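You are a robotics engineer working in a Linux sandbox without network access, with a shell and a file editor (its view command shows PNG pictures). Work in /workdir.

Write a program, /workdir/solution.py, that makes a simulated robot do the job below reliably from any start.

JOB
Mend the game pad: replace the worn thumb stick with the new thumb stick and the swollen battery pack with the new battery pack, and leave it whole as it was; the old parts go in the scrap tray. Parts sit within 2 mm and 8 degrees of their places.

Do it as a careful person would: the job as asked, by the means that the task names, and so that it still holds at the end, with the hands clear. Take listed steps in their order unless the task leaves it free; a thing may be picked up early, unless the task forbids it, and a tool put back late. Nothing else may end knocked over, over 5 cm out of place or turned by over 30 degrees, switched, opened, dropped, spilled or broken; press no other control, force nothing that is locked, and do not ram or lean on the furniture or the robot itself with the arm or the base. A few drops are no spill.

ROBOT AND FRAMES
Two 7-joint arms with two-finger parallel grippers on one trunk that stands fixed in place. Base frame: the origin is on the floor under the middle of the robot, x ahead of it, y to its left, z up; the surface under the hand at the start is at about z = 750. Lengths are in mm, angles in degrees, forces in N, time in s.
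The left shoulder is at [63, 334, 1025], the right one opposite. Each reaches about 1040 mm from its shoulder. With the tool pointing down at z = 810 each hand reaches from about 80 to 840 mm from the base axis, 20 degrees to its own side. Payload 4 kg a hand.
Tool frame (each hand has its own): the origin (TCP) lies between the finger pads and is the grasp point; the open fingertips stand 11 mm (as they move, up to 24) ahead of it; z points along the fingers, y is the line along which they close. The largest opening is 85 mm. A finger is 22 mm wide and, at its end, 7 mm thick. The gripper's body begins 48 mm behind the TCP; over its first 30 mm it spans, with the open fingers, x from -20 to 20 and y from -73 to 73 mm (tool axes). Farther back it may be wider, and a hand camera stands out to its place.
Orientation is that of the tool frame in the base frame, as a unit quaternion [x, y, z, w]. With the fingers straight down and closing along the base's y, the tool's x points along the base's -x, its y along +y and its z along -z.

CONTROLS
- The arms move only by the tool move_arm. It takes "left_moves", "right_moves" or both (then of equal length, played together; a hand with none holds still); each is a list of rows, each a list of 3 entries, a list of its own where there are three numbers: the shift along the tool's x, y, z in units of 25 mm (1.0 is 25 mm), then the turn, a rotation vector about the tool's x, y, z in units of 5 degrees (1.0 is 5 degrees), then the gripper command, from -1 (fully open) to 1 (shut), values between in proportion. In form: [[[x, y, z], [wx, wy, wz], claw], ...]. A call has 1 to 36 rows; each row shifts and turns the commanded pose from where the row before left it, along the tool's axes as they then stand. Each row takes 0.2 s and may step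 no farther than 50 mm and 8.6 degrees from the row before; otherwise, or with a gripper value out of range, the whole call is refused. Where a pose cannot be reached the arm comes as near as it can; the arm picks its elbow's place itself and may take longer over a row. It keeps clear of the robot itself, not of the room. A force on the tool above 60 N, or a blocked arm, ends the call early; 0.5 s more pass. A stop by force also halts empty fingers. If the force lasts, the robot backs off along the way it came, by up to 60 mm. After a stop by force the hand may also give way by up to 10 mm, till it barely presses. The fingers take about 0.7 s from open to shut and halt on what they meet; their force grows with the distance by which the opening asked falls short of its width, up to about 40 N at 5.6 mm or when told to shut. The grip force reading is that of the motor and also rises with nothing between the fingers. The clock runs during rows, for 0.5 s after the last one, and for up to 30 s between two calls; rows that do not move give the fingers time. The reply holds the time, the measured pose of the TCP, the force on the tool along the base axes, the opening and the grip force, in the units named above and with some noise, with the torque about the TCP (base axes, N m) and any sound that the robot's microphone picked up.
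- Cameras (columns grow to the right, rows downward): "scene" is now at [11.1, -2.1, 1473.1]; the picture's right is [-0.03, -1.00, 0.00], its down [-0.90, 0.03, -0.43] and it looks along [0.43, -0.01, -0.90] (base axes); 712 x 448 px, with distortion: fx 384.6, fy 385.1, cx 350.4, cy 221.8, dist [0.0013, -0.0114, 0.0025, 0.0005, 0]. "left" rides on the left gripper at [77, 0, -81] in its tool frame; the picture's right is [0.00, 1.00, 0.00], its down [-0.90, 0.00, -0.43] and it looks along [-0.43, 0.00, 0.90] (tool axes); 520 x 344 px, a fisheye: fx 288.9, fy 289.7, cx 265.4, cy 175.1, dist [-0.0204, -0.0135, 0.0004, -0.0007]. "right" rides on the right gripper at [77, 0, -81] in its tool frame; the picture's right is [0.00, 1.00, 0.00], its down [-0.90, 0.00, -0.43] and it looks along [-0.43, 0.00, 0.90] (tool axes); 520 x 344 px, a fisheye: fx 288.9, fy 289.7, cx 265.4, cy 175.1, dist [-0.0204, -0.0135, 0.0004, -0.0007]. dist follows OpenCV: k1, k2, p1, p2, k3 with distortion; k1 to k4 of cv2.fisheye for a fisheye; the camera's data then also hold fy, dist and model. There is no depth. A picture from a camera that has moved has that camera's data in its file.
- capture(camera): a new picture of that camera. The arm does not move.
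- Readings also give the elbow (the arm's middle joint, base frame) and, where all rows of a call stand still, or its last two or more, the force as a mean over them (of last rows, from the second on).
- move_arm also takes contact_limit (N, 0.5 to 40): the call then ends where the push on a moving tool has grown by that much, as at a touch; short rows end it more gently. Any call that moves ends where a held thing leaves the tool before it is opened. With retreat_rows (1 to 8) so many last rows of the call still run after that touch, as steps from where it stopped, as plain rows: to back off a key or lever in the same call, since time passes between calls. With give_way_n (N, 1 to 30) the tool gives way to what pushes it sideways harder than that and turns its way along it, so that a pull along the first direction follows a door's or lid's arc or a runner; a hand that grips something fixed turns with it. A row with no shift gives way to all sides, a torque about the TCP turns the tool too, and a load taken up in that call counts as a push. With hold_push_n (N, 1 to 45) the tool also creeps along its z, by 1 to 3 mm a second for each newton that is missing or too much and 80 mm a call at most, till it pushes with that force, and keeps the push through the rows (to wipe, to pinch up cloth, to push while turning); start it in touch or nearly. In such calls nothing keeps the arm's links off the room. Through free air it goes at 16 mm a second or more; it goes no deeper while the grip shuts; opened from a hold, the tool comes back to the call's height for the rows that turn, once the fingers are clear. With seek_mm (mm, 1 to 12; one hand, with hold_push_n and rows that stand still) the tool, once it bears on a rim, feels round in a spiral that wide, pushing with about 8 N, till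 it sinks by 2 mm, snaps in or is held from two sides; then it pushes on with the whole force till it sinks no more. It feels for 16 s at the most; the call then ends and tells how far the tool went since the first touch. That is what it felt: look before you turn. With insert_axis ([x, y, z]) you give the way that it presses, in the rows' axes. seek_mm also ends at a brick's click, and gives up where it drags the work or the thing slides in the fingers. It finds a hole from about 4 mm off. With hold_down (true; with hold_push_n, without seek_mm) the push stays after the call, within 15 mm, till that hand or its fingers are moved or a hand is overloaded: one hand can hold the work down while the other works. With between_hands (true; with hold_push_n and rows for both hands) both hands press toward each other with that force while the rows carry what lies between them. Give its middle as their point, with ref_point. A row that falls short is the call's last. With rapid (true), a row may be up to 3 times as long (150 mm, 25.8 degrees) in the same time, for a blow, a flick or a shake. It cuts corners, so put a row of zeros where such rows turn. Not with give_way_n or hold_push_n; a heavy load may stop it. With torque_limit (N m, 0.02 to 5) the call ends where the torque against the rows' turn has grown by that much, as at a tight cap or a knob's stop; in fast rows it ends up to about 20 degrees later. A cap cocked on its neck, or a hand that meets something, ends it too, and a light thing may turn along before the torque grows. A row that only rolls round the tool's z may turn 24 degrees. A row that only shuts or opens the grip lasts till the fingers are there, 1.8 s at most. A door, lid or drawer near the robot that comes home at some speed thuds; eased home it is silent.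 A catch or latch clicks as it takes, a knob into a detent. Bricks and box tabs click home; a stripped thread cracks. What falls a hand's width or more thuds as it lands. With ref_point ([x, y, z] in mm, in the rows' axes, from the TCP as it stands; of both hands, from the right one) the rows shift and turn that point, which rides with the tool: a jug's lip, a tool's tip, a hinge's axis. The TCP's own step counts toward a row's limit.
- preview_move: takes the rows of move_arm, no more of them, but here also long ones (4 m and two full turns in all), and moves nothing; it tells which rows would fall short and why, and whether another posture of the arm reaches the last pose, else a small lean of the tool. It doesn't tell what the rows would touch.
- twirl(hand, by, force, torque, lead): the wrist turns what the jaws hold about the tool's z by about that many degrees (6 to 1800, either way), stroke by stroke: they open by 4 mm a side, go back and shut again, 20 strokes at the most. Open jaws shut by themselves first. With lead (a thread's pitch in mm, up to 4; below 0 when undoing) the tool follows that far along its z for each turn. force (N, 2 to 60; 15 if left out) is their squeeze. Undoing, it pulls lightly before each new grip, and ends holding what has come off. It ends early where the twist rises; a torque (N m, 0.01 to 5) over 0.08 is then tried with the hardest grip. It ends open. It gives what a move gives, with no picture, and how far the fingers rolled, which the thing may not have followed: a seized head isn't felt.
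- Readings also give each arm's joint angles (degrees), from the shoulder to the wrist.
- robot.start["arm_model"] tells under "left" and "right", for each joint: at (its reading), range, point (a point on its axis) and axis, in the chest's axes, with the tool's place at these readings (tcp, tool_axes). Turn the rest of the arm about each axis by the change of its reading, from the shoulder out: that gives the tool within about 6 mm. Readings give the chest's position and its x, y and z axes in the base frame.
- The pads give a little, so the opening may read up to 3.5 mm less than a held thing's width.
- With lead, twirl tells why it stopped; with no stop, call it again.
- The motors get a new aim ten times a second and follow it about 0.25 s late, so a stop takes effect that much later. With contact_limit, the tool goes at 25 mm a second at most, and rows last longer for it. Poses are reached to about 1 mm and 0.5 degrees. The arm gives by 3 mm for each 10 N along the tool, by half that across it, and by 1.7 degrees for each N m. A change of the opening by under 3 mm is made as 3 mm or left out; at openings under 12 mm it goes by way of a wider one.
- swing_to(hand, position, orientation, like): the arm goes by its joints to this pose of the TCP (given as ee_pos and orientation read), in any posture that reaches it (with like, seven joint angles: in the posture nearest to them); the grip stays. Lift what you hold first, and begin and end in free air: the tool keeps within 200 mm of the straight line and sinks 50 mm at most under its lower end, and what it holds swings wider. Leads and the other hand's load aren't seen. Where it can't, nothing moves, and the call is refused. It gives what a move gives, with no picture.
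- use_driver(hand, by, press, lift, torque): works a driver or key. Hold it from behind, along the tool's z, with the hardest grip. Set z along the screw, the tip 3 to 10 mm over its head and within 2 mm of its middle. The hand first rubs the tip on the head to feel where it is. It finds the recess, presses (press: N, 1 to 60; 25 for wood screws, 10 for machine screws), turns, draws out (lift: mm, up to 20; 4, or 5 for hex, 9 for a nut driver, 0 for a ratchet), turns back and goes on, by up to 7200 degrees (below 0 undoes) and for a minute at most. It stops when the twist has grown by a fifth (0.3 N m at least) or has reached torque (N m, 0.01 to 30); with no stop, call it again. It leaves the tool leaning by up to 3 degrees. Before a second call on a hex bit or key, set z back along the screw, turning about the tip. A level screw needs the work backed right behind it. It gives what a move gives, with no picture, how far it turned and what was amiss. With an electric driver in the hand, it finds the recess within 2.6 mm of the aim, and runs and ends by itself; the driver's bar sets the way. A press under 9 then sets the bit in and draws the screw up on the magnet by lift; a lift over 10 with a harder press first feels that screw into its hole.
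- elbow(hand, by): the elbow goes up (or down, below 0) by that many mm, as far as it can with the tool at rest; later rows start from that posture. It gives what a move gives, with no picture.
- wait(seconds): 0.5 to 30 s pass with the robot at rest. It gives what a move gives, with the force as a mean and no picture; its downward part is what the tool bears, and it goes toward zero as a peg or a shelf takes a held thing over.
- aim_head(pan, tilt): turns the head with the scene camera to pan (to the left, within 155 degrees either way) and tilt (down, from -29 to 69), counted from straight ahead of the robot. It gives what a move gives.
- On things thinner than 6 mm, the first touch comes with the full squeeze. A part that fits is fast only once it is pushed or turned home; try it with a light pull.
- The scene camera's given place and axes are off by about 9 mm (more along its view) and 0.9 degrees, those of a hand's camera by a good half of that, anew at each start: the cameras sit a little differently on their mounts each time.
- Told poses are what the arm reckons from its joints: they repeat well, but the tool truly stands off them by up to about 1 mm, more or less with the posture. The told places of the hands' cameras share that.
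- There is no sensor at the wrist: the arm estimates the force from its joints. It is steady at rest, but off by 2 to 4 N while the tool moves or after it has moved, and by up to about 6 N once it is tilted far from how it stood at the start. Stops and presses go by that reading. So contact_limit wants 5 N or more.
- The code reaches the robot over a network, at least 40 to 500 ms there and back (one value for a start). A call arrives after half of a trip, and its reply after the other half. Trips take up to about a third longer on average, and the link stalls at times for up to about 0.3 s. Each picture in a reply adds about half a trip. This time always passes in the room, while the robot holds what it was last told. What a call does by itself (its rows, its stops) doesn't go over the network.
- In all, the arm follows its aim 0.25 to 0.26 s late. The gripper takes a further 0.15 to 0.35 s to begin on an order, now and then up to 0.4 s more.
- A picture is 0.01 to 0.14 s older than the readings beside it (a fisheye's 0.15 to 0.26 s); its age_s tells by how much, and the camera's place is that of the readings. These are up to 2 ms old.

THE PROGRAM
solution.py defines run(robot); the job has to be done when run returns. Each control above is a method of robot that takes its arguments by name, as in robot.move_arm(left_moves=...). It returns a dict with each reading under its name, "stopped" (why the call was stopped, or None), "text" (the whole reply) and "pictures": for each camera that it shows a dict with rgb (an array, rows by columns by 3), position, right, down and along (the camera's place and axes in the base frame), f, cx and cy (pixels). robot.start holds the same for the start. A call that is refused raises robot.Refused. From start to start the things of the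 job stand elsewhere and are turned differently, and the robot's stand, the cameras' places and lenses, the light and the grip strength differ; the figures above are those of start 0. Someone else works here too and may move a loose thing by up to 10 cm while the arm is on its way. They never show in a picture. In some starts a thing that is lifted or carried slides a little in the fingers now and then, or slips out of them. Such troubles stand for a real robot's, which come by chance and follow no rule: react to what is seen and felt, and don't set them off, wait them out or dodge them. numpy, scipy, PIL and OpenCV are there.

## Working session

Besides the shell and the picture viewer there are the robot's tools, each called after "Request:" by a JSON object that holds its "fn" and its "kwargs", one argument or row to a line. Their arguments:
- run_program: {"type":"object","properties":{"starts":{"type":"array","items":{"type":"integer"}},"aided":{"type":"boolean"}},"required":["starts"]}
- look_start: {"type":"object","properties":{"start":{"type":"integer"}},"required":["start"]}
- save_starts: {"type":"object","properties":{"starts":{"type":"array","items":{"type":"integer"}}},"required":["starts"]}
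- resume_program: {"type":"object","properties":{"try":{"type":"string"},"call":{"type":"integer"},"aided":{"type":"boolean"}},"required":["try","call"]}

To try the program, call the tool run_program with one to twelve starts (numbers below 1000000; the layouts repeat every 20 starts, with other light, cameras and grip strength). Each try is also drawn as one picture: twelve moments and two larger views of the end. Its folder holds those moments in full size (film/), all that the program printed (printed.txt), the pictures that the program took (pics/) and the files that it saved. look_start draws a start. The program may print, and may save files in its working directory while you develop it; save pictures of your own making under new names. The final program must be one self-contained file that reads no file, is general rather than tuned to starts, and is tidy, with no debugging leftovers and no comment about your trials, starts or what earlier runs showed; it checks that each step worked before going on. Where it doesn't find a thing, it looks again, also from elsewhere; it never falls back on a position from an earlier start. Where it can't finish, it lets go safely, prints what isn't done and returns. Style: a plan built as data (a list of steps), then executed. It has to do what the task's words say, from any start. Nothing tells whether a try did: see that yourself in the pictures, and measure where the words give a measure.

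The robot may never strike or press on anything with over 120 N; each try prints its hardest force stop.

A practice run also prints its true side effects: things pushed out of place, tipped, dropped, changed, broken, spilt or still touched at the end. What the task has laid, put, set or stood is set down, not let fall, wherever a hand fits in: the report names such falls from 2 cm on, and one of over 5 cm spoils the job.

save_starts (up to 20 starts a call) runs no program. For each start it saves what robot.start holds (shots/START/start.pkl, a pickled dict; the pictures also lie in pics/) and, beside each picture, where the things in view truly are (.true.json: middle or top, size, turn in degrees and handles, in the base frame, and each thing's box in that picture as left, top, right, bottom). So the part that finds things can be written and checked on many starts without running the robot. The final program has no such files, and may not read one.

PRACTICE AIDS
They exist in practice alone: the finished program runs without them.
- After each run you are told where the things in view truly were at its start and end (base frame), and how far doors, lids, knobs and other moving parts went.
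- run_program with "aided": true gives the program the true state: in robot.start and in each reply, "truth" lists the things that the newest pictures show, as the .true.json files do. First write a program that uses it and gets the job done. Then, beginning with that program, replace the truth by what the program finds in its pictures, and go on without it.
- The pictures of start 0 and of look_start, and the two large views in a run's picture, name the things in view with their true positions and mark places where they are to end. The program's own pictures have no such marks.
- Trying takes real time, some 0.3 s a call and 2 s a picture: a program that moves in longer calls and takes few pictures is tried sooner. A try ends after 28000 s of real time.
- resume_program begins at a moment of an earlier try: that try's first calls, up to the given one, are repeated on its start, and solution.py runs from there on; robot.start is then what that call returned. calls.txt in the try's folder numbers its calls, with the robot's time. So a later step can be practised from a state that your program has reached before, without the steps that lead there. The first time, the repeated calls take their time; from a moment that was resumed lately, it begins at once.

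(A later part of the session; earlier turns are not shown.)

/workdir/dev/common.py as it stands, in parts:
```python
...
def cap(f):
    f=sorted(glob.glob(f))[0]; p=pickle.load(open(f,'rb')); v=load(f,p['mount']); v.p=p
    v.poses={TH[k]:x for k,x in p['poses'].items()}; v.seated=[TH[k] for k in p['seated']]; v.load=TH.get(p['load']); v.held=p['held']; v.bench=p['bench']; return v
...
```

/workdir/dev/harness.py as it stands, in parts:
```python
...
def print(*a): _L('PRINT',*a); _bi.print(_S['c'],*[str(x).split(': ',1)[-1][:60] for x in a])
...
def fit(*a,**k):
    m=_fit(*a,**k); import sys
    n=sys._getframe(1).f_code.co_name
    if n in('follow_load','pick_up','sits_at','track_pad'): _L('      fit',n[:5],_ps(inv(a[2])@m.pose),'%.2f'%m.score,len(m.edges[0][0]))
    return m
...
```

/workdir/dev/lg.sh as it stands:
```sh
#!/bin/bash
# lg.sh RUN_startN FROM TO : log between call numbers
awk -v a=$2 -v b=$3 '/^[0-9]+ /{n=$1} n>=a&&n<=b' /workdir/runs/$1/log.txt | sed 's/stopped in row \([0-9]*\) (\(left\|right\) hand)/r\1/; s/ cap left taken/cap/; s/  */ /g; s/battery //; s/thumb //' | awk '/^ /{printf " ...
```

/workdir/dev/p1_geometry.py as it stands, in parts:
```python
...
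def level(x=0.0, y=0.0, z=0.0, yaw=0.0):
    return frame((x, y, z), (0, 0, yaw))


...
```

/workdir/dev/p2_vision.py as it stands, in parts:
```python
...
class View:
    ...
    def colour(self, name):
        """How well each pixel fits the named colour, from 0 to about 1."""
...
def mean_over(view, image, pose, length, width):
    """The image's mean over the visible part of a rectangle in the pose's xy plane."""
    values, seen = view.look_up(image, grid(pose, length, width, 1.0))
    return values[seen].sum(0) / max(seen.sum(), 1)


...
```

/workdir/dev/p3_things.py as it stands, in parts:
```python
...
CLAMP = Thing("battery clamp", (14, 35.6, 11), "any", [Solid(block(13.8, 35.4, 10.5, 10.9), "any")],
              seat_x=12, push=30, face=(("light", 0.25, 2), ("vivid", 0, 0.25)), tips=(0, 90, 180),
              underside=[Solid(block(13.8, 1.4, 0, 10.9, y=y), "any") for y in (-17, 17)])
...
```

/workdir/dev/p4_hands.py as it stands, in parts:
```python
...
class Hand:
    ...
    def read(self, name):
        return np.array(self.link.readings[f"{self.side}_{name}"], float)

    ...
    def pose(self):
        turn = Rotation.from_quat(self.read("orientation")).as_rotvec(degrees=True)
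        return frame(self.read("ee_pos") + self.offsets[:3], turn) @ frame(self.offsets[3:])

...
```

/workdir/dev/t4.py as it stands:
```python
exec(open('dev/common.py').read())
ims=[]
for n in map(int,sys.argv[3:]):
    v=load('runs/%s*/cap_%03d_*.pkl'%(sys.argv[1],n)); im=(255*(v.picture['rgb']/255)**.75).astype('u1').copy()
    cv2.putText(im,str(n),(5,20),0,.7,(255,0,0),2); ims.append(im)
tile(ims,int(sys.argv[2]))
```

View /workdir/dev/m.png

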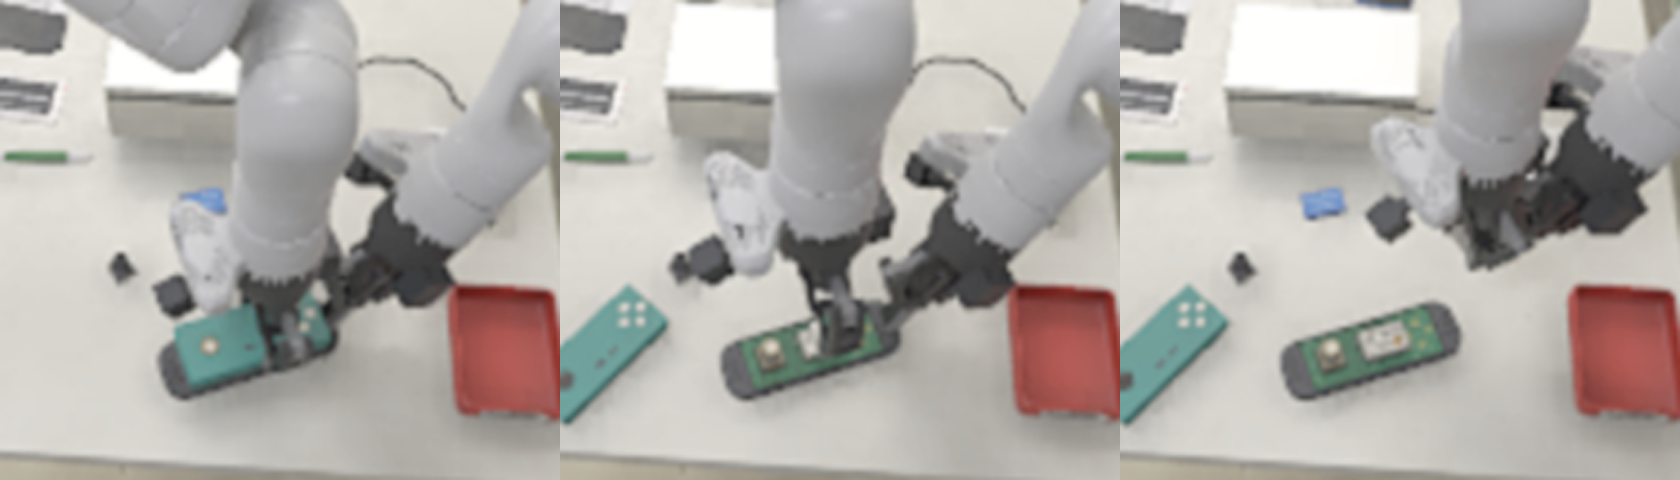

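```bash
cd /workdir; dev/lg.sh 017_start4 148 200 230; echo; grep -n "examine\|anyhow\|held\|PRINT" runs/017_start4/log.txt | tail -32 | cut -c1-120
```

```text
148 l move 4 t330 P 378.8 11.5 797.7 F -0.3 0.4 0.1 w 27.9 j -32 103 -26  | TRUE npack 379 11 775 y-47 t0
149 l move 6 cont=7 t332 P 378.4 11.0 790.9 F -0.1 0.4 1.6 w 27.9 j -32 103 -26 r6: TOUCH | TRUE npack 378 11 768 y-47 t0; nstick 342 50 777 y-137 t0
150 l move 3 t333 P 378.4 11.0 790.9 F -0.3 0.4 0.9 w 39.7 j -32 103 -26  | TRUE npack 378 11 767 y-47 t0
151 l move 9 t336 P 378.5 11.2 865.3 F -0.6 1.6 0.6 w 39.7 j -36 100 -21 
> view_pad
152 l move 5 t338 P 372.9 14.8 864.5 F 0.2 1.0 0.4 w 84.8 j -36 101 -22 
153 cap | fit track (-0.3 0.7 0.0 y-0.1 t0.0) 0.99 242 | fit sits_ (0.1 0.2 0.0 y0.2 t0.0) 0.93 82
> install clamp
> pick_up clamp
154 l move 9 t341 P 261.1 -37.7 865.0 F 0.2 1.4 -0.3 w 76.0 j -36 106 -40 
155 cap | spot clamp False []
> search clamp
156 l move 7 t344 P 250.5 -26.1 935.5 F -1.2 1.7 0.0 w 84.8 j -36 121 -48 
157 cap
> examine clamp
158 l move 9 t347 P 274.5 80.9 855.3 F -1.1 0.2 -0.2 w 84.8 j -11 142 -59 
159 cap
160 l move 6 t349 P 313.3 119.1 856.3 F -1.8 -0.3 0.0 w 84.8 j -24 142 -38 
161 cap
162 l move 8 t351 P 235.3 41.7 855.7 F -0.6 0.0 0.9 w 84.8 j -11 140 -78 
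163 cap | anyhow 0.50 (308.4 72.0 750.0 y133.9 t0.0) 0
164 l move 8 t358 P 314.4 118.4 855.3 F -1.3 1.1 0.6 w 84.8 j -24 141 -39 
165 cap
166 l move 6 t360 P 353.7 157.2 855.6 F -0.9 0.6 0.0 w 84.8 j -38 139 -23 
167 cap
168 l move 8 t362 P 275.0 80.0 855.9 F -1.0 0.6 1.0 w 84.8 j -15 142 -61 
169 cap | anyhow 0.44 (324.8 85.8 750.0 y127.8 t0.0) 0
170 l move 12 t368 P 302.0 -131.9 856.1 F -0.7 0.4 -0.6 w 84.8 j -25 107 -61 
171 cap
172 l move 6 t370 P 341.3 -93.5 856.4 F -1.5 1.7 1.0 w 84.8 j -25 110 -54 
173 cap
174 l move 8 t372 P 263.5 -170.9 855.9 F -1.1 1.5 -0.3 w 84.8 j -23 103 -65 
175 cap | anyhow 0.61 (320.1 -154.0 758.5 y26.4 t81.5) 90 | examine True (320.1 -154.0 758.5 y26.4 t81.5) 90 [[292, 62], [332, 100], [320, -150]]
176 l move 5 t377 P 263.2 -171.0 920.0 F -1.8 0.7 0.2 w 48.1 j -30 98 -58 
177 l swin 0 t386 P 312.6 -157.9 919.8 F -0.8 0.9 0.5 w 48.1 j -2 74 91 
178 l move 6 t387 P 310.6 -158.1 866.3 F 0.1 1.2 -0.4 w 48.1 j -2 79 90 
179 l move 18 cont=7 t392 P 308.6 -159.6 778.0 F -0.9 0.7 0.3 w 48.1 j -2 83 92  | TRUE spack 322 -155 758 y-64 t0
180 l move 3 t393 P 308.5 -159.4 778.0 F -1.0 0.9 0.4 w 44.1 j -2 83 92  | TRUE spack 321 -154 759 y-65 t0
181 l move 3 t395 P 308.5 -159.4 778.0 F -1.0 0.9 0.4 w 47.7 j -2 83 92  | TRUE spack 321 -154 758 y-65 t0
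PRINT put the clamp back: the fingers missed the battery clamp
> let_go
182 l move 10 t398 P 309.3 -159.5 864.8 F -0.1 0.1 -1.2 w 47.7 j -2 79 92 
> install clamp
> pick_up clamp
> search clamp
183 l move 7 t400 P 334.6 -146.4 943.5 F -1.1 -1.0 -0.4 w 85.3 j -11 69 106 
184 cap
> examine clamp
185 l move 7 t403 P 339.0 -133.6 855.8 F 0.7 -0.4 0.7 w 85.3 j -10 78 111 
186 cap
187 l move 6 t405 P 363.1 -183.1 855.3 F -0.8 -0.4 0.5 w 85.3 j -10 63 107 
188 cap
189 l move 8 t407 P 314.6 -84.6 855.9 F 0.3 -0.6 -1.0 w 85.3 j -11 90 114 
190 cap | anyhow 0.74 (321.8 -149.8 754.8 y25.7 t37.7) 0 | examine True (321.8 -149.8 754.8 y25.7 t37.7) 0 [[318, -145], [445, -158], [448, -25]]
191 l move 5 t413 P 314.9 -84.3 919.8 F -0.7 0.8 -1.2 w 47.2 j -12 86 111 
192 l swin 0 t421 P 382.2 -115.4 919.5 F 0.5 -0.2 -0.5 w 47.2 j 0 66 -50 
193 l move 6 t423 P 381.3 -114.6 849.9 F -0.7 -0.3 -0.6 w 47.2 j 0 70 -46 
194 l move 18 cont=7 t427 P 343.9 -136.5 796.1 F 0.0 -0.6 1.0 w 47.2 j -1 76 -43 r16: TOUCH | TRUE wstick 272 -156 767 y-14 t0; spack 320 -154 758 y-65 t0; tray 299 -156 764 y-90 t0
195 l move 4 cont=7 t428 P 343.9 -135.6 796.0 F 0.0 0.1 1.5 w 47.7 j -1 76 -43 r3: TOUCH
PRINT put the clamp back: the fingers missed the battery clamp
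> let_go
196 l move 8 t430 P 344.5 -136.0 864.3 F 0.3 -0.9 -0.9 w 47.2 j -1 74 -48 
> install clamp
> pick_up clamp
> search clamp
197 l move 4 t432 P 344.4 -136.0 919.8 F 0.3 -0.9 -1.5 w 85.3 j -1 71 -52 
198 l swin 0 t435 P 307.1 -157.0 940.9 F -0.2 1.3 0.3 w 85.3 j 1 73 -106 
199 l move 5 t437 P 306.2 -157.1 939.5 F -0.7 1.4 0.0 w 85.3 j 1 73 -106 
200 cap
> examine clamp

190:      held (-0.3 0.5 27.5 y90.0 t0.0) 22.0 90.0 0.0 0.0 0.0
229:      held (-0.1 -0.3 28.1 y-179.9 t0.1) 28.0 180.0 0.0 0.0 0.0
262:      held (0.1 0.5 27.4 y179.5 t0.0) 28.0 180.0 0.0 0.0 0.0
296:> examine battery clamp
303:      anyhow 0.50 (308.4 72.0 750.0 y133.9 t0.0) 0
310:      anyhow 0.44 (324.8 85.8 750.0 y127.8 t0.0) 0
317:      anyhow 0.61 (320.1 -154.0 758.5 y26.4 t81.5) 90
318:      examine True (320.1 -154.0 758.5 y26.4 t81.5) 90 [[292, 62], [332, 100], [320, -150]]
328:PRINT put the battery clamp back: the fingers missed the battery clamp
336:> examine battery clamp
343:      anyhow 0.74 (321.8 -149.8 754.8 y25.7 t37.7) 0
344:      examine True (321.8 -149.8 754.8 y25.7 t37.7) 0 [[318, -145], [445, -158], [448, -25]]
351:PRINT put the battery clamp back: the fingers missed the battery clamp
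361:> examine battery clamp
368:      anyhow 0.72 (325.4 -155.8 757.0 y-154.2 t90.0) 90
369:      examine True (325.4 -155.8 757.0 y-154.2 t90.0) 90 [[318, -148], [448, -158], [448, -25]]
377:PRINT put the battery clamp back: the fingers missed the battery clamp
385:> examine battery clamp
392:      anyhow 0.67 (320.8 -152.2 757.7 y25.9 t37.4) 0
399:      anyhow 0.46 (427.6 -32.0 757.0 y134.3 t90.0) 90
406:      anyhow 0.39 (456.0 -143.1 766.9 y1.9 t5.9) 180
407:      examine True (320.8 -152.2 757.7 y25.9 t37.4) 0 [[318, -148], [448, -25], [448, -158]]
417:PRINT put the battery clamp back: the fingers missed the battery clamp
425:> examine battery clamp
432:      anyhow 0.71 (313.0 -151.4 757.0 y26.9 t90.0) 90
439:      anyhow 0.44 (455.0 -137.0 750.0 y0.9 t0.0) 0
446:      anyhow 0.93 (262.5 -37.6 750.0 y134.3 t0.0) 0
447:      examine True (262.5 -37.6 750.0 y134.3 t0.0) 0 [[312, -145], [445, -158], [258, -52]]
459:      held (0.7 0.8 28.1 y89.9 t0.3) 14.0 90.0 0.0 0.0 0.0
483:      held (1.0 0.5 27.1 y179.8 t0.0) 35.6 180.0 0.0 0.0 0.0
537:      held (0.1 0.5 22.7 y-179.9 t0.7) 58.0 180.0 0.0 0.0 0.0
570:PRINT The game pad is mended.
```

```bash
cd /workdir; grep -n "spot battery clamp" runs/017*/log.txt | sed 's/runs.017_//; s/log.txt//; s/ *spot battery clamp//' | cut -c1-100; sed -n 447,486p runs/017_start4/log.txt | grep -v TRUE| cut -c1-110 | grep -v "l move"; python3 dev/t4.py 017_start4 3 155 157 253 255 257 171
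```

```text
start12/:119: (299.6 -37.1 750.0 y-123.2 t0.0) ['0.91', '0.89']
start12/:327: (299.7 -37.9 750.0 y-122.4 t0.0) ['0.93', '0.91', '0.76']
start14/:119: (209.5 -29.4 750.0 y-178.6 t0.0) ['1.00', '1.00']
start14/:287: (209.8 -29.5 750.0 y-178.9 t0.0) ['1.00', '1.00', '0.55']
start14/:372: (209.1 -29.4 750.0 y-178.9 t0.0) ['1.00', '1.00']
start14/:378: (209.2 -29.5 750.0 y-178.5 t0.0) ['1.00', '1.00', '0.73']
start17/:119: (337.7 285.4 750.0 y-84.9 t0.0) ['0.81', '0.81']
start17/:286: (338.0 284.5 750.0 y-84.5 t0.0) ['1.00', '1.00', '0.54']
start4/:129: (262.0 -37.9 750.0 y-45.4 t0.0) ['0.87', '0.87', '0.57']
start4/:292: False []
start4/:452: (263.1 -37.3 750.0 y136.2 t0.0) ['0.85', '0.81', '0.72']
start4/:468: (261.5 -36.7 750.0 y137.5 t0.0) ['0.73', '0.73', '0.64']
start4/:474: (260.7 -37.5 750.0 y135.6 t0.0) ['0.89', '0.89', '0.53']
start6/:122: (241.9 -137.1 750.0 y-63.3 t0.0) ['0.69', '0.69', '0.59']
start6/:338: (242.3 -136.9 750.0 y-63.1 t0.0) ['1.00', '1.00']
start7/:125: (300.9 149.9 750.0 y-29.2 t0.0) ['0.89', '0.89']
start7/:292: (300.6 149.6 750.0 y-30.7 t0.0) ['0.98', '0.98', '0.86']
start8/:125: (307.6 127.9 750.1 y-43.7 t0.0) ['0.98', '0.98']
start8/:286: (307.3 127.7 750.1 y-43.9 t0.0) ['0.98', '0.98', '0.72']
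      examine True (262.5 -37.6 750.0 y134.3 t0.0) 0 [[312, -145], [445, -158], [258, -52]]
261   l swin 0 t558 P 262.3 -37.3 920.1 F -1.0 0.4 -0.3 w 54.4 j 0 102 -105 
263   cap left taken
      spot battery clamp (263.1 -37.3 750.0 y136.2 t0.0) ['0.85', '0.81', '0.72']
      held (0.7 0.8 28.1 y89.9 t0.3) 14.0 90.0 0.0 0.0 0.0
> put_away
272   cap left taken
      spot battery clamp (261.5 -36.7 750.0 y137.5 t0.0) ['0.73', '0.73', '0.64']
> pick_up battery clamp
274   l swin 0 t594 P 261.7 -36.6 919.6 F -0.7 0.7 -0.3 w 76.0 j -37 101 142 
276   cap left taken
      spot battery clamp (260.7 -37.5 750.0 y135.6 t0.0) ['0.89', '0.89', '0.53']
280   cap left taken
      fit pick_ (1.0 0.0 0.0 y0.2 t0.0) 0.71 56
      held (1.0 0.5 27.1 y179.8 t0.0) 35.6 180.0 0.0 0.0 0.0
> line_up
```

View /workdir/dev/m.png

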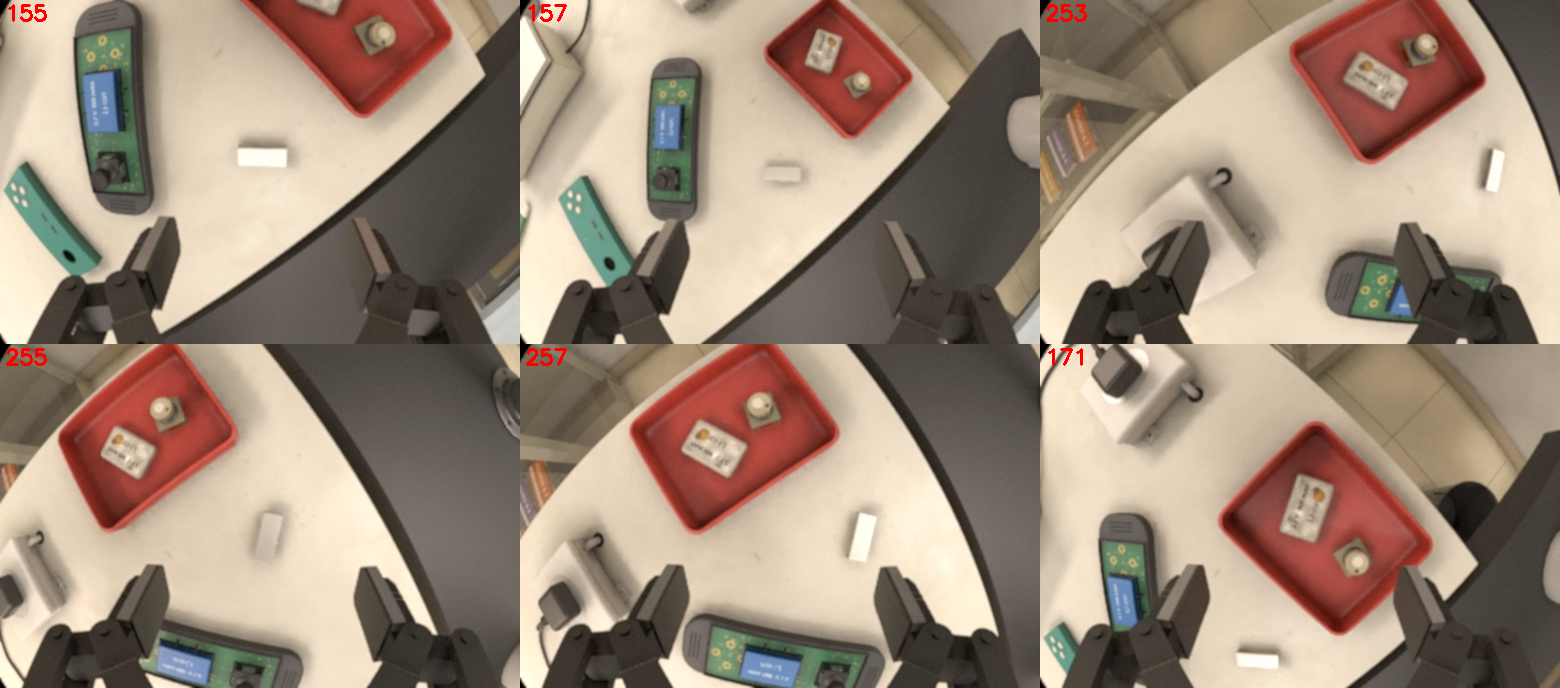

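```bash
cd /workdir; python3 - <<'E'
exec(open('dev/common.py').read())
v=cap('runs/017_start4/cap_155*'); P=v.poses[CLAMP]; m=fit([v],CLAMP.solids,P); print(m.score,[mean_over(v,v.colour(c),m.pose@level(z=11),7,18) for c in('light','vivid')])
E
dev/lg.sh 017_start6 133 158 200; echo; echo; dev/lg.sh 017_start12 92 124 230
```

```text
1.0 [np.float64(1.1318391498766447), np.float64(0.29811261829576996)]

133 cap | spot scrap tray (300.1 -255.7 750.0 y180.0 t0.0) ['1.00', '1.00'] | in_tray True [-27. -1.]
> install new pack
> pick_up new pack
134 l move 4 t338 P 296.5 -233.3 920.0 F -1.2 -0.5 -0.9 w 68.4 j -4 86 18 stops so far: 1, the hardest at 72 N
135 l swin 0 t346 P 245.3 190.4 920.0 F 0.3 -0.9 -0.5 w 68.4 j 5 131 -120 stops so far: 1, the hardest at 72 N
136 l move 6 t348 P 245.8 189.3 864.6 F -0.8 0.6 -0.7 w 68.4 j 0 136 -125 stops so far: 1, the hardest at 72 N
137 cap | spot new pack (265.0 212.4 750.0 y62.7 t0.0) ['1.00', '1.00']
138 l move 5 t351 P 250.6 183.1 863.9 F -0.9 -0.7 0.7 w 40.5 j 0 135 -125 stops so far: 1, the hardest at 72 N
139 l move 18 cont=7 t355 P 257.2 196.4 776.6 F -0.4 -0.8 0.2 w 40.5 j 8 142 -132 stops so far: 1, the hardest at 72 N | TRUE npack 263 113 755 y62 t0
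140 l move 3 t357 P 257.2 196.5 776.8 F -0.2 -0.8 0.0 w 0.0 j 8 142 -132 stops so far: 1, the hardest at 72 N
141 l move 3 t360 P 257.2 196.5 776.8 F -0.3 -0.8 0.1 w 40.1 j 8 142 -132 stops so far: 1, the hardest at 72 N
PRINT fit the new pack: the fingers missed the new battery pack
> let_go
142 l move 10 t362 P 257.4 197.1 865.7 F -0.9 -1.6 -1.3 w 40.1 j 0 136 -121 stops so far: 1, the hardest at 72 N
> install new pack
> pick_up new pack
> search new pack
143 l move 7 t365 P 257.2 195.8 935.3 F -0.2 -0.9 -1.0 w 85.1 j -1 127 -132 stops so far: 1, the hardest at 72 N
144 cap
> examine new pack
145 l move 9 t368 P 250.0 90.8 856.3 F 0.3 -0.3 -0.8 w 85.1 j -4 119 -146 stops so far: 1, the hardest at 72 N
146 cap
147 l move 6 t371 P 201.7 116.2 855.9 F 0.5 -0.3 -0.1 w 85.1 j -5 126 -152 stops so far: 1, the hardest at 72 N
148 cap
149 l move 8 t374 P 299.3 66.0 856.0 F -0.9 -0.4 -1.5 w 85.1 j -3 111 -141 stops so far: 1, the hardest at 72 N
150 cap | anyhow 1.00 (262.9 113.2 750.0 y61.4 t0.0) 0 | examine True (262.9 113.2 750.0 y61.4 t0.0) 0 [[262, 115], [148, 378], [150, 342]]
151 l move 7 t377 P 258.2 102.4 866.0 F 0.4 -0.3 -1.5 w 68.4 j -14 127 -117 stops so far: 1, the hardest at 72 N
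152 cap | spot new pack (262.9 113.1 750.0 y61.4 t0.0) ['1.00', '1.00']
153 l move 5 t380 P 258.1 102.4 865.8 F 0.5 -0.6 -1.9 w 40.5 j -14 127 -117 stops so far: 1, the hardest at 72 N
154 l move 18 cont=7 t385 P 257.1 101.8 777.1 F -1.3 -0.1 0.7 w 40.5 j -7 132 -122 stops so far: 1, the hardest at 72 N
155 l move 3 t387 P 257.2 101.6 777.5 F -1.3 0.1 1.2 w 27.9 j -7 132 -122 stops so far: 1, the hardest at 72 N | TRUE npack 263 113 754 y62 t0
156 l move 5 t389 P 257.7 101.6 792.9 F -0.6 -1.6 -2.5 w 27.9 j -9 132 -121 stops so far: 1, the hardest at 72 N | TRUE npack 264 113 770 y62 t0 | held (11.5 0.2 27.0 y180.0 t0.3) 28.0 180.0 0.0 0.0 -
> put_away
157 l move 14 t392 P 205.8 43.6 811.7 F -1.0 0.0 -0.7 w 27.9 j -26 127 -91 stops so far: 1, the hardest at 72 N | TRUE npack 219 44 789 y2 t0
158 l move 9 cont=7 t395 P 206.0 42.9 777.6 F 0.1 -0.1 0.9 w 27.9 j -21 128 -96 r9: TOUCH stops so far: 1, the hardest at 72 N | TRUE npack 219 43 755 y1 t0



92 l move 7 t236 P 281.3 -162.5 885.0 F 0.0 -0.6 -0.1 w 85.1 j 10 80 -104 
93 cap | spot scrap tray (299.9 -155.1 750.0 y-180.0 t0.0) ['1.00', '1.00'] | in_tray True [22. 0.]
> install new stick
> pick_up new stick
94 l move 4 t238 P 281.2 -162.4 919.8 F 1.1 -2.8 -2.6 w 62.4 j 10 77 -102 
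95 l swin 0 t245 P 346.4 241.0 919.8 F 0.9 -2.0 -3.1 w 62.4 j 0 123 15 
96 l move 6 t247 P 347.0 240.6 866.6 F 1.1 -4.3 1.8 w 62.4 j 0 127 15 
97 cap | spot new stick (346.8 245.5 750.0 y49.9 t0.0) ['0.92', '0.90']
98 l move 5 t250 P 348.3 244.9 865.4 F 1.2 -5.5 1.3 w 34.4 j -1 128 23 
99 l move 18 cont=7 t254 P 347.6 244.8 776.7 F 1.7 -1.6 2.8 w 34.4 j 0 133 22 
100 l move 3 t256 P 347.5 244.8 776.9 F 1.7 -1.7 2.8 w 22.1 j 0 133 22  | TRUE nstick 347 245 763 y50 t0
101 cap | fit pick_ (0.3 0.2 0.0 y-0.1 t0.0) 1.00 61
102 l move 5 t258 P 347.8 244.9 792.4 F 0.6 -2.2 -0.6 w 22.1 j -1 132 22  | TRUE nstick 347 246 779 y50 t0 | held (-0.2 -0.3 27.0 y90.1 t0.5) 22.0 90.0 0.0 0.0 0.0
> line_up
103 l move 17 t262 P 478.6 109.4 810.6 F -1.1 -2.0 0.1 w 14.8 j -23 98 74  | TRUE nstick 480 157 766 y98 t127
PRINT fit the new stick: the new thumb stick has slipped
> let_go
104 l move 4 t263 P 478.6 109.7 811.8 F -1.3 -2.0 -0.1 w 0.0 j -23 98 74 r1: the held thing left the tool | TRUE nstick 442 147 763 y127 t0
105 l move 4 t265 P 478.3 109.2 824.7 F -0.3 -0.7 -2.1 w 0.0 j -24 97 75 
> put_away
106 l move 11 t268 P 405.1 180.1 809.9 F 2.5 -1.9 -1.1 w 0.0 j -24 117 74 
PRINT fit the new stick: the new thumb stick has slipped
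> let_go
107 l move 3 t270 P 405.1 180.1 809.8 F 2.5 -1.9 -1.1 w 26.9 j -24 117 74 
108 l move 7 t272 P 405.2 180.5 865.0 F 0.9 -3.7 -1.3 w 26.9 j -28 114 79 
> install new stick
> pick_up new stick
> search new stick
109 l move 7 t275 P 414.1 194.9 935.8 F 1.0 -2.6 -0.9 w 85.1 j -42 103 105 
110 cap
> examine new stick
111 l move 7 t278 P 453.9 166.8 855.8 F -0.8 -1.0 1.0 w 85.1 j -37 100 101 
112 cap
113 l move 6 t280 P 501.0 138.2 856.0 F -0.5 -2.5 0.2 w 85.1 j -36 90 99 
114 cap
115 l move 8 t283 P 406.7 195.1 855.5 F -0.8 -4.3 0.9 w 85.1 j -40 110 104 
116 cap | anyhow 0.90 (441.8 146.2 750.0 y36.8 t0.0) 0 | examine True (441.8 146.2 750.0 y36.8 t0.0) 0 [[440, 145], [480, 92], [492, 302]]
117 l move 5 t286 P 406.7 194.9 920.4 F 1.4 -3.0 -0.8 w 62.4 j -44 106 104 
118 l swin 0 t291 P 441.7 145.7 920.1 F 1.6 -2.6 -2.2 w 62.4 j 0 102 27 
119 l move 6 t293 P 441.8 146.6 865.4 F 1.9 -2.1 -0.9 w 62.4 j 0 106 27 
120 cap | spot new stick (442.0 146.3 750.0 y36.4 t0.0) ['0.89', '0.89']
121 l move 5 t297 P 442.7 146.7 865.6 F 1.8 -2.1 -0.8 w 34.4 j 0 105 28 
122 l move 18 cont=7 t301 P 443.2 146.2 777.8 F 0.6 -3.1 1.2 w 34.4 j 0 110 27 
123 l move 3 t303 P 443.2 146.2 778.1 F 0.8 -3.1 1.4 w 22.1 j 0 110 27 
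124 cap | fit pick_ (0.0 0.2 0.0 y0.0 t0.0) 0.98 61
```

```bash
cd /workdir; dev/lg.sh 017_start14 150 222 200 | grep -v " r move\| r swin"
```

```text
150 l move 5 t355 P 292.9 -74.8 864.8 F 0.3 0.8 -0.9 w 85.3 j -5 97 40 
151 cap | fit track (0.2 0.2 0.0 y0.1 t0.0) 0.98 266 | fit sits_ (0.0 -0.3 0.0 y0.0 t0.0) 0.80 89
> install clamp
> pick_up clamp
152 l move 4 t357 P 292.5 -74.6 919.8 F -0.9 -0.6 -0.1 w 76.2 j -6 93 41 
153 l swin 0 t361 P 209.2 -29.3 920.1 F 1.4 -0.3 0.0 w 76.2 j -4 108 109 
154 l move 6 t363 P 210.1 -28.6 864.6 F -1.0 -1.1 -1.2 w 76.2 j -2 112 110 
155 cap | spot clamp (209.8 -29.5 750.0 y-178.9 t0.0) ['1.00', '1.00', '0.55']
156 l move 5 t367 P 210.2 -28.7 864.7 F -1.0 -1.1 -1.1 w 47.9 j -2 112 110 
157 l move 18 cont=7 t371 P 210.2 -28.9 776.5 F -1.8 -1.6 -0.4 w 47.9 j -2 117 108 
158 l move 3 t373 P 210.2 -28.8 776.7 F -1.7 -1.7 -0.2 w 35.7 j -2 117 108 
159 cap | fit pick_ (0.0 -0.0 0.0 y0.1 t0.0) 1.00 63
160 l move 5 t374 P 210.7 -29.0 792.2 F 0.4 0.5 -0.8 w 35.7 j -2 116 108  | TRUE clamp 210 -29 771 y-179 t0 | held (0.0 0.2 26.8 y179.9 t0.3) 35.6 180.0 0.0 0.0 0.0
> line_up
161 l move 14 t378 P 302.7 -38.0 824.4 F -0.6 -0.7 -0.5 w 35.7 j 17 105 61  | TRUE clamp 303 -39 803 y-104 t0
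162 cap | fit track (-0.0 -0.0 0.0 y-0.0 t0.0) 0.87 291
163 l move 7 t380 P 291.4 -81.7 815.9 F -0.9 0.2 -0.2 w 35.7 j 18 99 58  | TRUE clamp 291 -83 795 y-104 t0
164 l move 4 cont=7 t382 P 291.3 -81.2 799.6 F 0.1 -0.9 0.9 w 35.7 j 17 100 58  | TRUE clamp 291 -82 778 y-104 t0
165 cap | fit follo (-0.0 -0.0 -0.1 y0.6 t0.0) 1.00 63 | fit track (0.1 0.0 0.0 y0.1 t0.0) 0.92 283
> ease_in
166 l move 4 t384 P 291.3 -81.4 797.7 F -0.1 -0.4 0.8 w 35.7 j 17 100 58  | TRUE clamp 291 -82 777 y-104 t0
167 l move 6 cont=7 t386 P 291.5 -81.6 790.9 F -1.5 0.3 1.5 w 35.7 j 17 100 58 r6: TOUCH | TRUE body 294 -71 759 y-104 t0; clamp 291 -82 770 y-104 t0
168 l move 8 hold=30 t388 P 291.6 -81.8 790.0 F -2.2 3.4 31.3 w 35.7 j 16 101 58 heard: snap | TRUE npack 291 -83 767 y-104 t0; clamp 291 -83 769 y-104 t0
169 l move 3 t391 P 291.6 -81.9 791.0 F -0.1 -0.9 0.8 w 47.9 j 16 100 58 heard: pop | TRUE clamp 292 -83 770 y-104 t0
170 l move 9 t393 P 290.0 -78.3 847.8 F 0.1 -0.3 -1.4 w 47.9 j 18 98 55 
171 l move 4 t395 P 289.8 -78.2 864.5 F 0.7 -1.1 -0.4 w 47.9 j 18 97 54 
> view_pad
172 l move 5 t397 P 292.2 -75.3 864.8 F -0.9 1.1 -0.6 w 84.7 j 18 98 55 
173 cap | fit track (0.5 0.6 0.0 y0.1 t0.0) 0.98 266 | fit sits_ (-0.6 0.2 0.0 y0.4 t0.0) 1.00 63
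PRINT put the clamp back: the battery clamp did not snap home
> let_go
> install clamp
> set_aside clamp
> take_out clamp
> view_pad
174 l move 4 t399 P 292.5 -74.9 920.6 F 0.3 1.1 -2.6 w 84.7 j 20 94 54 
175 l swin 0 t409 P 295.0 -66.3 920.0 F 0.4 -0.8 0.3 w 84.7 j 1 94 -134 
176 l move 6 t411 P 296.8 -65.7 864.9 F -0.4 -0.3 -0.4 w 84.7 j 1 98 -133 
177 cap | fit track (-0.0 -0.2 0.0 y-0.0 t0.0) 0.99 263
> hold_body
181 cap | fit track (-0.0 0.0 0.0 y0.0 t0.0) 0.98 261
184 l move 5 t427 P 291.2 -82.4 877.3 F -0.2 -1.5 -0.4 w 47.9 j 1 95 -135  | TRUE clamp 291 -83 770 y-104 t0
185 l move 18 cont=7 t432 P 290.9 -81.5 789.4 F 0.7 -1.4 0.1 w 47.9 j 1 100 -135 
186 l move 3 t433 P 291.1 -81.8 790.2 F -0.8 -0.8 2.7 w 35.7 j 1 100 -135 
187 l move 10 t436 P 291.1 -82.0 805.6 F -0.3 -1.4 -1.3 w 35.7 j 1 99 -135  | TRUE clamp 291 -83 785 y-104 t0
> came_free
188 cap | fit follo (0.0 -0.0 2.7 y0.0 t0.0) 0.89 63 | fit track (0.5 -0.3 0.0 y-0.0 t0.0) 0.90 276
> put_away
194 l move 15 t451 P 211.0 -29.4 810.2 F 0.9 0.3 -1.3 w 35.7 j -17 115 -83  | TRUE clamp 209 -30 790 y-179 t0
195 l move 9 cont=7 t454 P 209.9 -29.2 776.2 F -2.1 -0.6 1.8 w 35.7 j -15 116 -87 r9: TOUCH | TRUE clamp 209 -29 756 y-179 t0
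196 l move 3 t456 P 210.0 -29.3 776.2 F -1.9 -1.0 1.7 w 47.9 j -15 116 -87 
197 l move 10 t458 P 210.2 -29.1 865.1 F 0.6 0.3 0.2 w 47.9 j -20 112 -82 
198 cap | spot clamp (209.1 -29.4 750.0 y-178.9 t0.0) ['1.00', '1.00']
> pick_up clamp
199 l move 4 t461 P 210.7 -28.8 919.8 F -1.4 -0.4 -0.6 w 76.2 j -22 107 -78 
200 l swin 0 t471 P 209.0 -29.2 919.8 F -1.0 -1.0 0.9 w 76.2 j -3 108 109 
201 l move 6 t473 P 209.2 -29.0 864.9 F 0.5 -0.8 -0.5 w 76.2 j -4 112 108 
202 cap | spot clamp (209.2 -29.5 750.0 y-178.5 t0.0) ['1.00', '1.00', '0.73']
203 l move 5 t476 P 209.7 -28.9 865.2 F 0.6 0.7 -0.4 w 47.9 j -2 112 110 
204 l move 18 cont=7 t480 P 209.2 -29.0 776.4 F -1.5 1.1 0.3 w 47.9 j -2 117 108 
205 l move 3 t482 P 209.1 -29.0 776.6 F -1.5 0.7 0.3 w 35.7 j -2 117 108 
206 cap | fit pick_ (-0.6 -0.0 0.0 y-0.1 t0.0) 1.00 63
207 l move 5 t484 P 208.7 -28.6 791.9 F -0.4 -0.9 0.4 w 35.7 j -2 116 108  | TRUE clamp 209 -29 771 y-179 t0 | held (-0.6 0.2 26.6 y-179.9 t0.0) 35.6 180.0 0.0 0.0 0.0
> line_up
208 l move 14 t487 P 302.4 -38.6 824.0 F -0.2 -0.7 -1.0 w 35.7 j 18 105 62  | TRUE clamp 302 -39 802 y-104 t0
209 cap | fit track (-0.2 0.1 0.0 y-0.0 t0.0) 0.89 302
210 l move 7 t490 P 291.2 -82.9 815.3 F -0.4 -0.9 0.6 w 35.7 j 17 99 57  | TRUE clamp 291 -83 793 y-104 t0
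211 l move 4 cont=7 t491 P 291.2 -82.9 798.5 F 1.2 -1.8 -0.5 w 35.7 j 17 100 58  | TRUE clamp 291 -83 777 y-104 t0
212 cap | fit follo (0.0 0.0 -1.3 y0.2 t0.0) 1.00 63 | fit track (0.1 -0.6 0.0 y0.1 t0.0) 0.92 287
> ease_in
213 l move 4 t493 P 291.3 -82.8 798.0 F 1.6 -0.9 0.3 w 35.7 j 17 100 58  | TRUE clamp 291 -83 776 y-104 t0
214 l move 6 cont=7 t495 P 290.7 -83.2 794.5 F -1.0 -0.2 0.0 w 35.7 j 17 100 58 r5: TOUCH | TRUE clamp 291 -84 773 y-104 t0
215 l move 4 cont=7 t496 P 291.0 -83.5 791.6 F -0.1 1.0 1.5 w 35.7 j 16 100 58 r4: TOUCH | TRUE body 294 -72 759 y-104 t0; npack 291 -84 767 y-104 t0; nstick 304 -32 777 y77 t0; clamp 291 -84 770 y-10
216 l move 8 hold=30 t499 P 290.9 -82.9 790.3 F -1.3 3.8 30.8 w 35.7 j 16 101 58 heard: snap | TRUE clamp 291 -84 769 y-104 t0
217 l move 3 t501 P 291.0 -82.8 790.4 F 0.4 -1.0 -0.1 w 47.9 j 16 101 58  | TRUE clamp 291 -83 769 y-104 t0
218 l move 9 t503 P 289.3 -79.8 849.6 F -0.1 -1.7 0.3 w 47.9 j 18 98 55 
219 l move 4 t504 P 289.1 -80.0 864.4 F 0.0 -0.7 -0.7 w 47.9 j 18 97 54 
> view_pad
220 l move 5 t507 P 292.4 -75.1 864.3 F -0.9 0.3 0.6 w 84.7 j 18 98 55 
221 cap | fit track (0.5 0.5 0.0 y0.1 t0.0) 0.98 266 | fit sits_ (-0.2 0.0 0.0 y0.2 t0.0) 1.00 63
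> install face shell
> pick_up face shell
222 l move 12 t511 P 240.1 134.8 860.8 F -0.1 -1.5 1.1 w 84.7 j 22 134 68 
```

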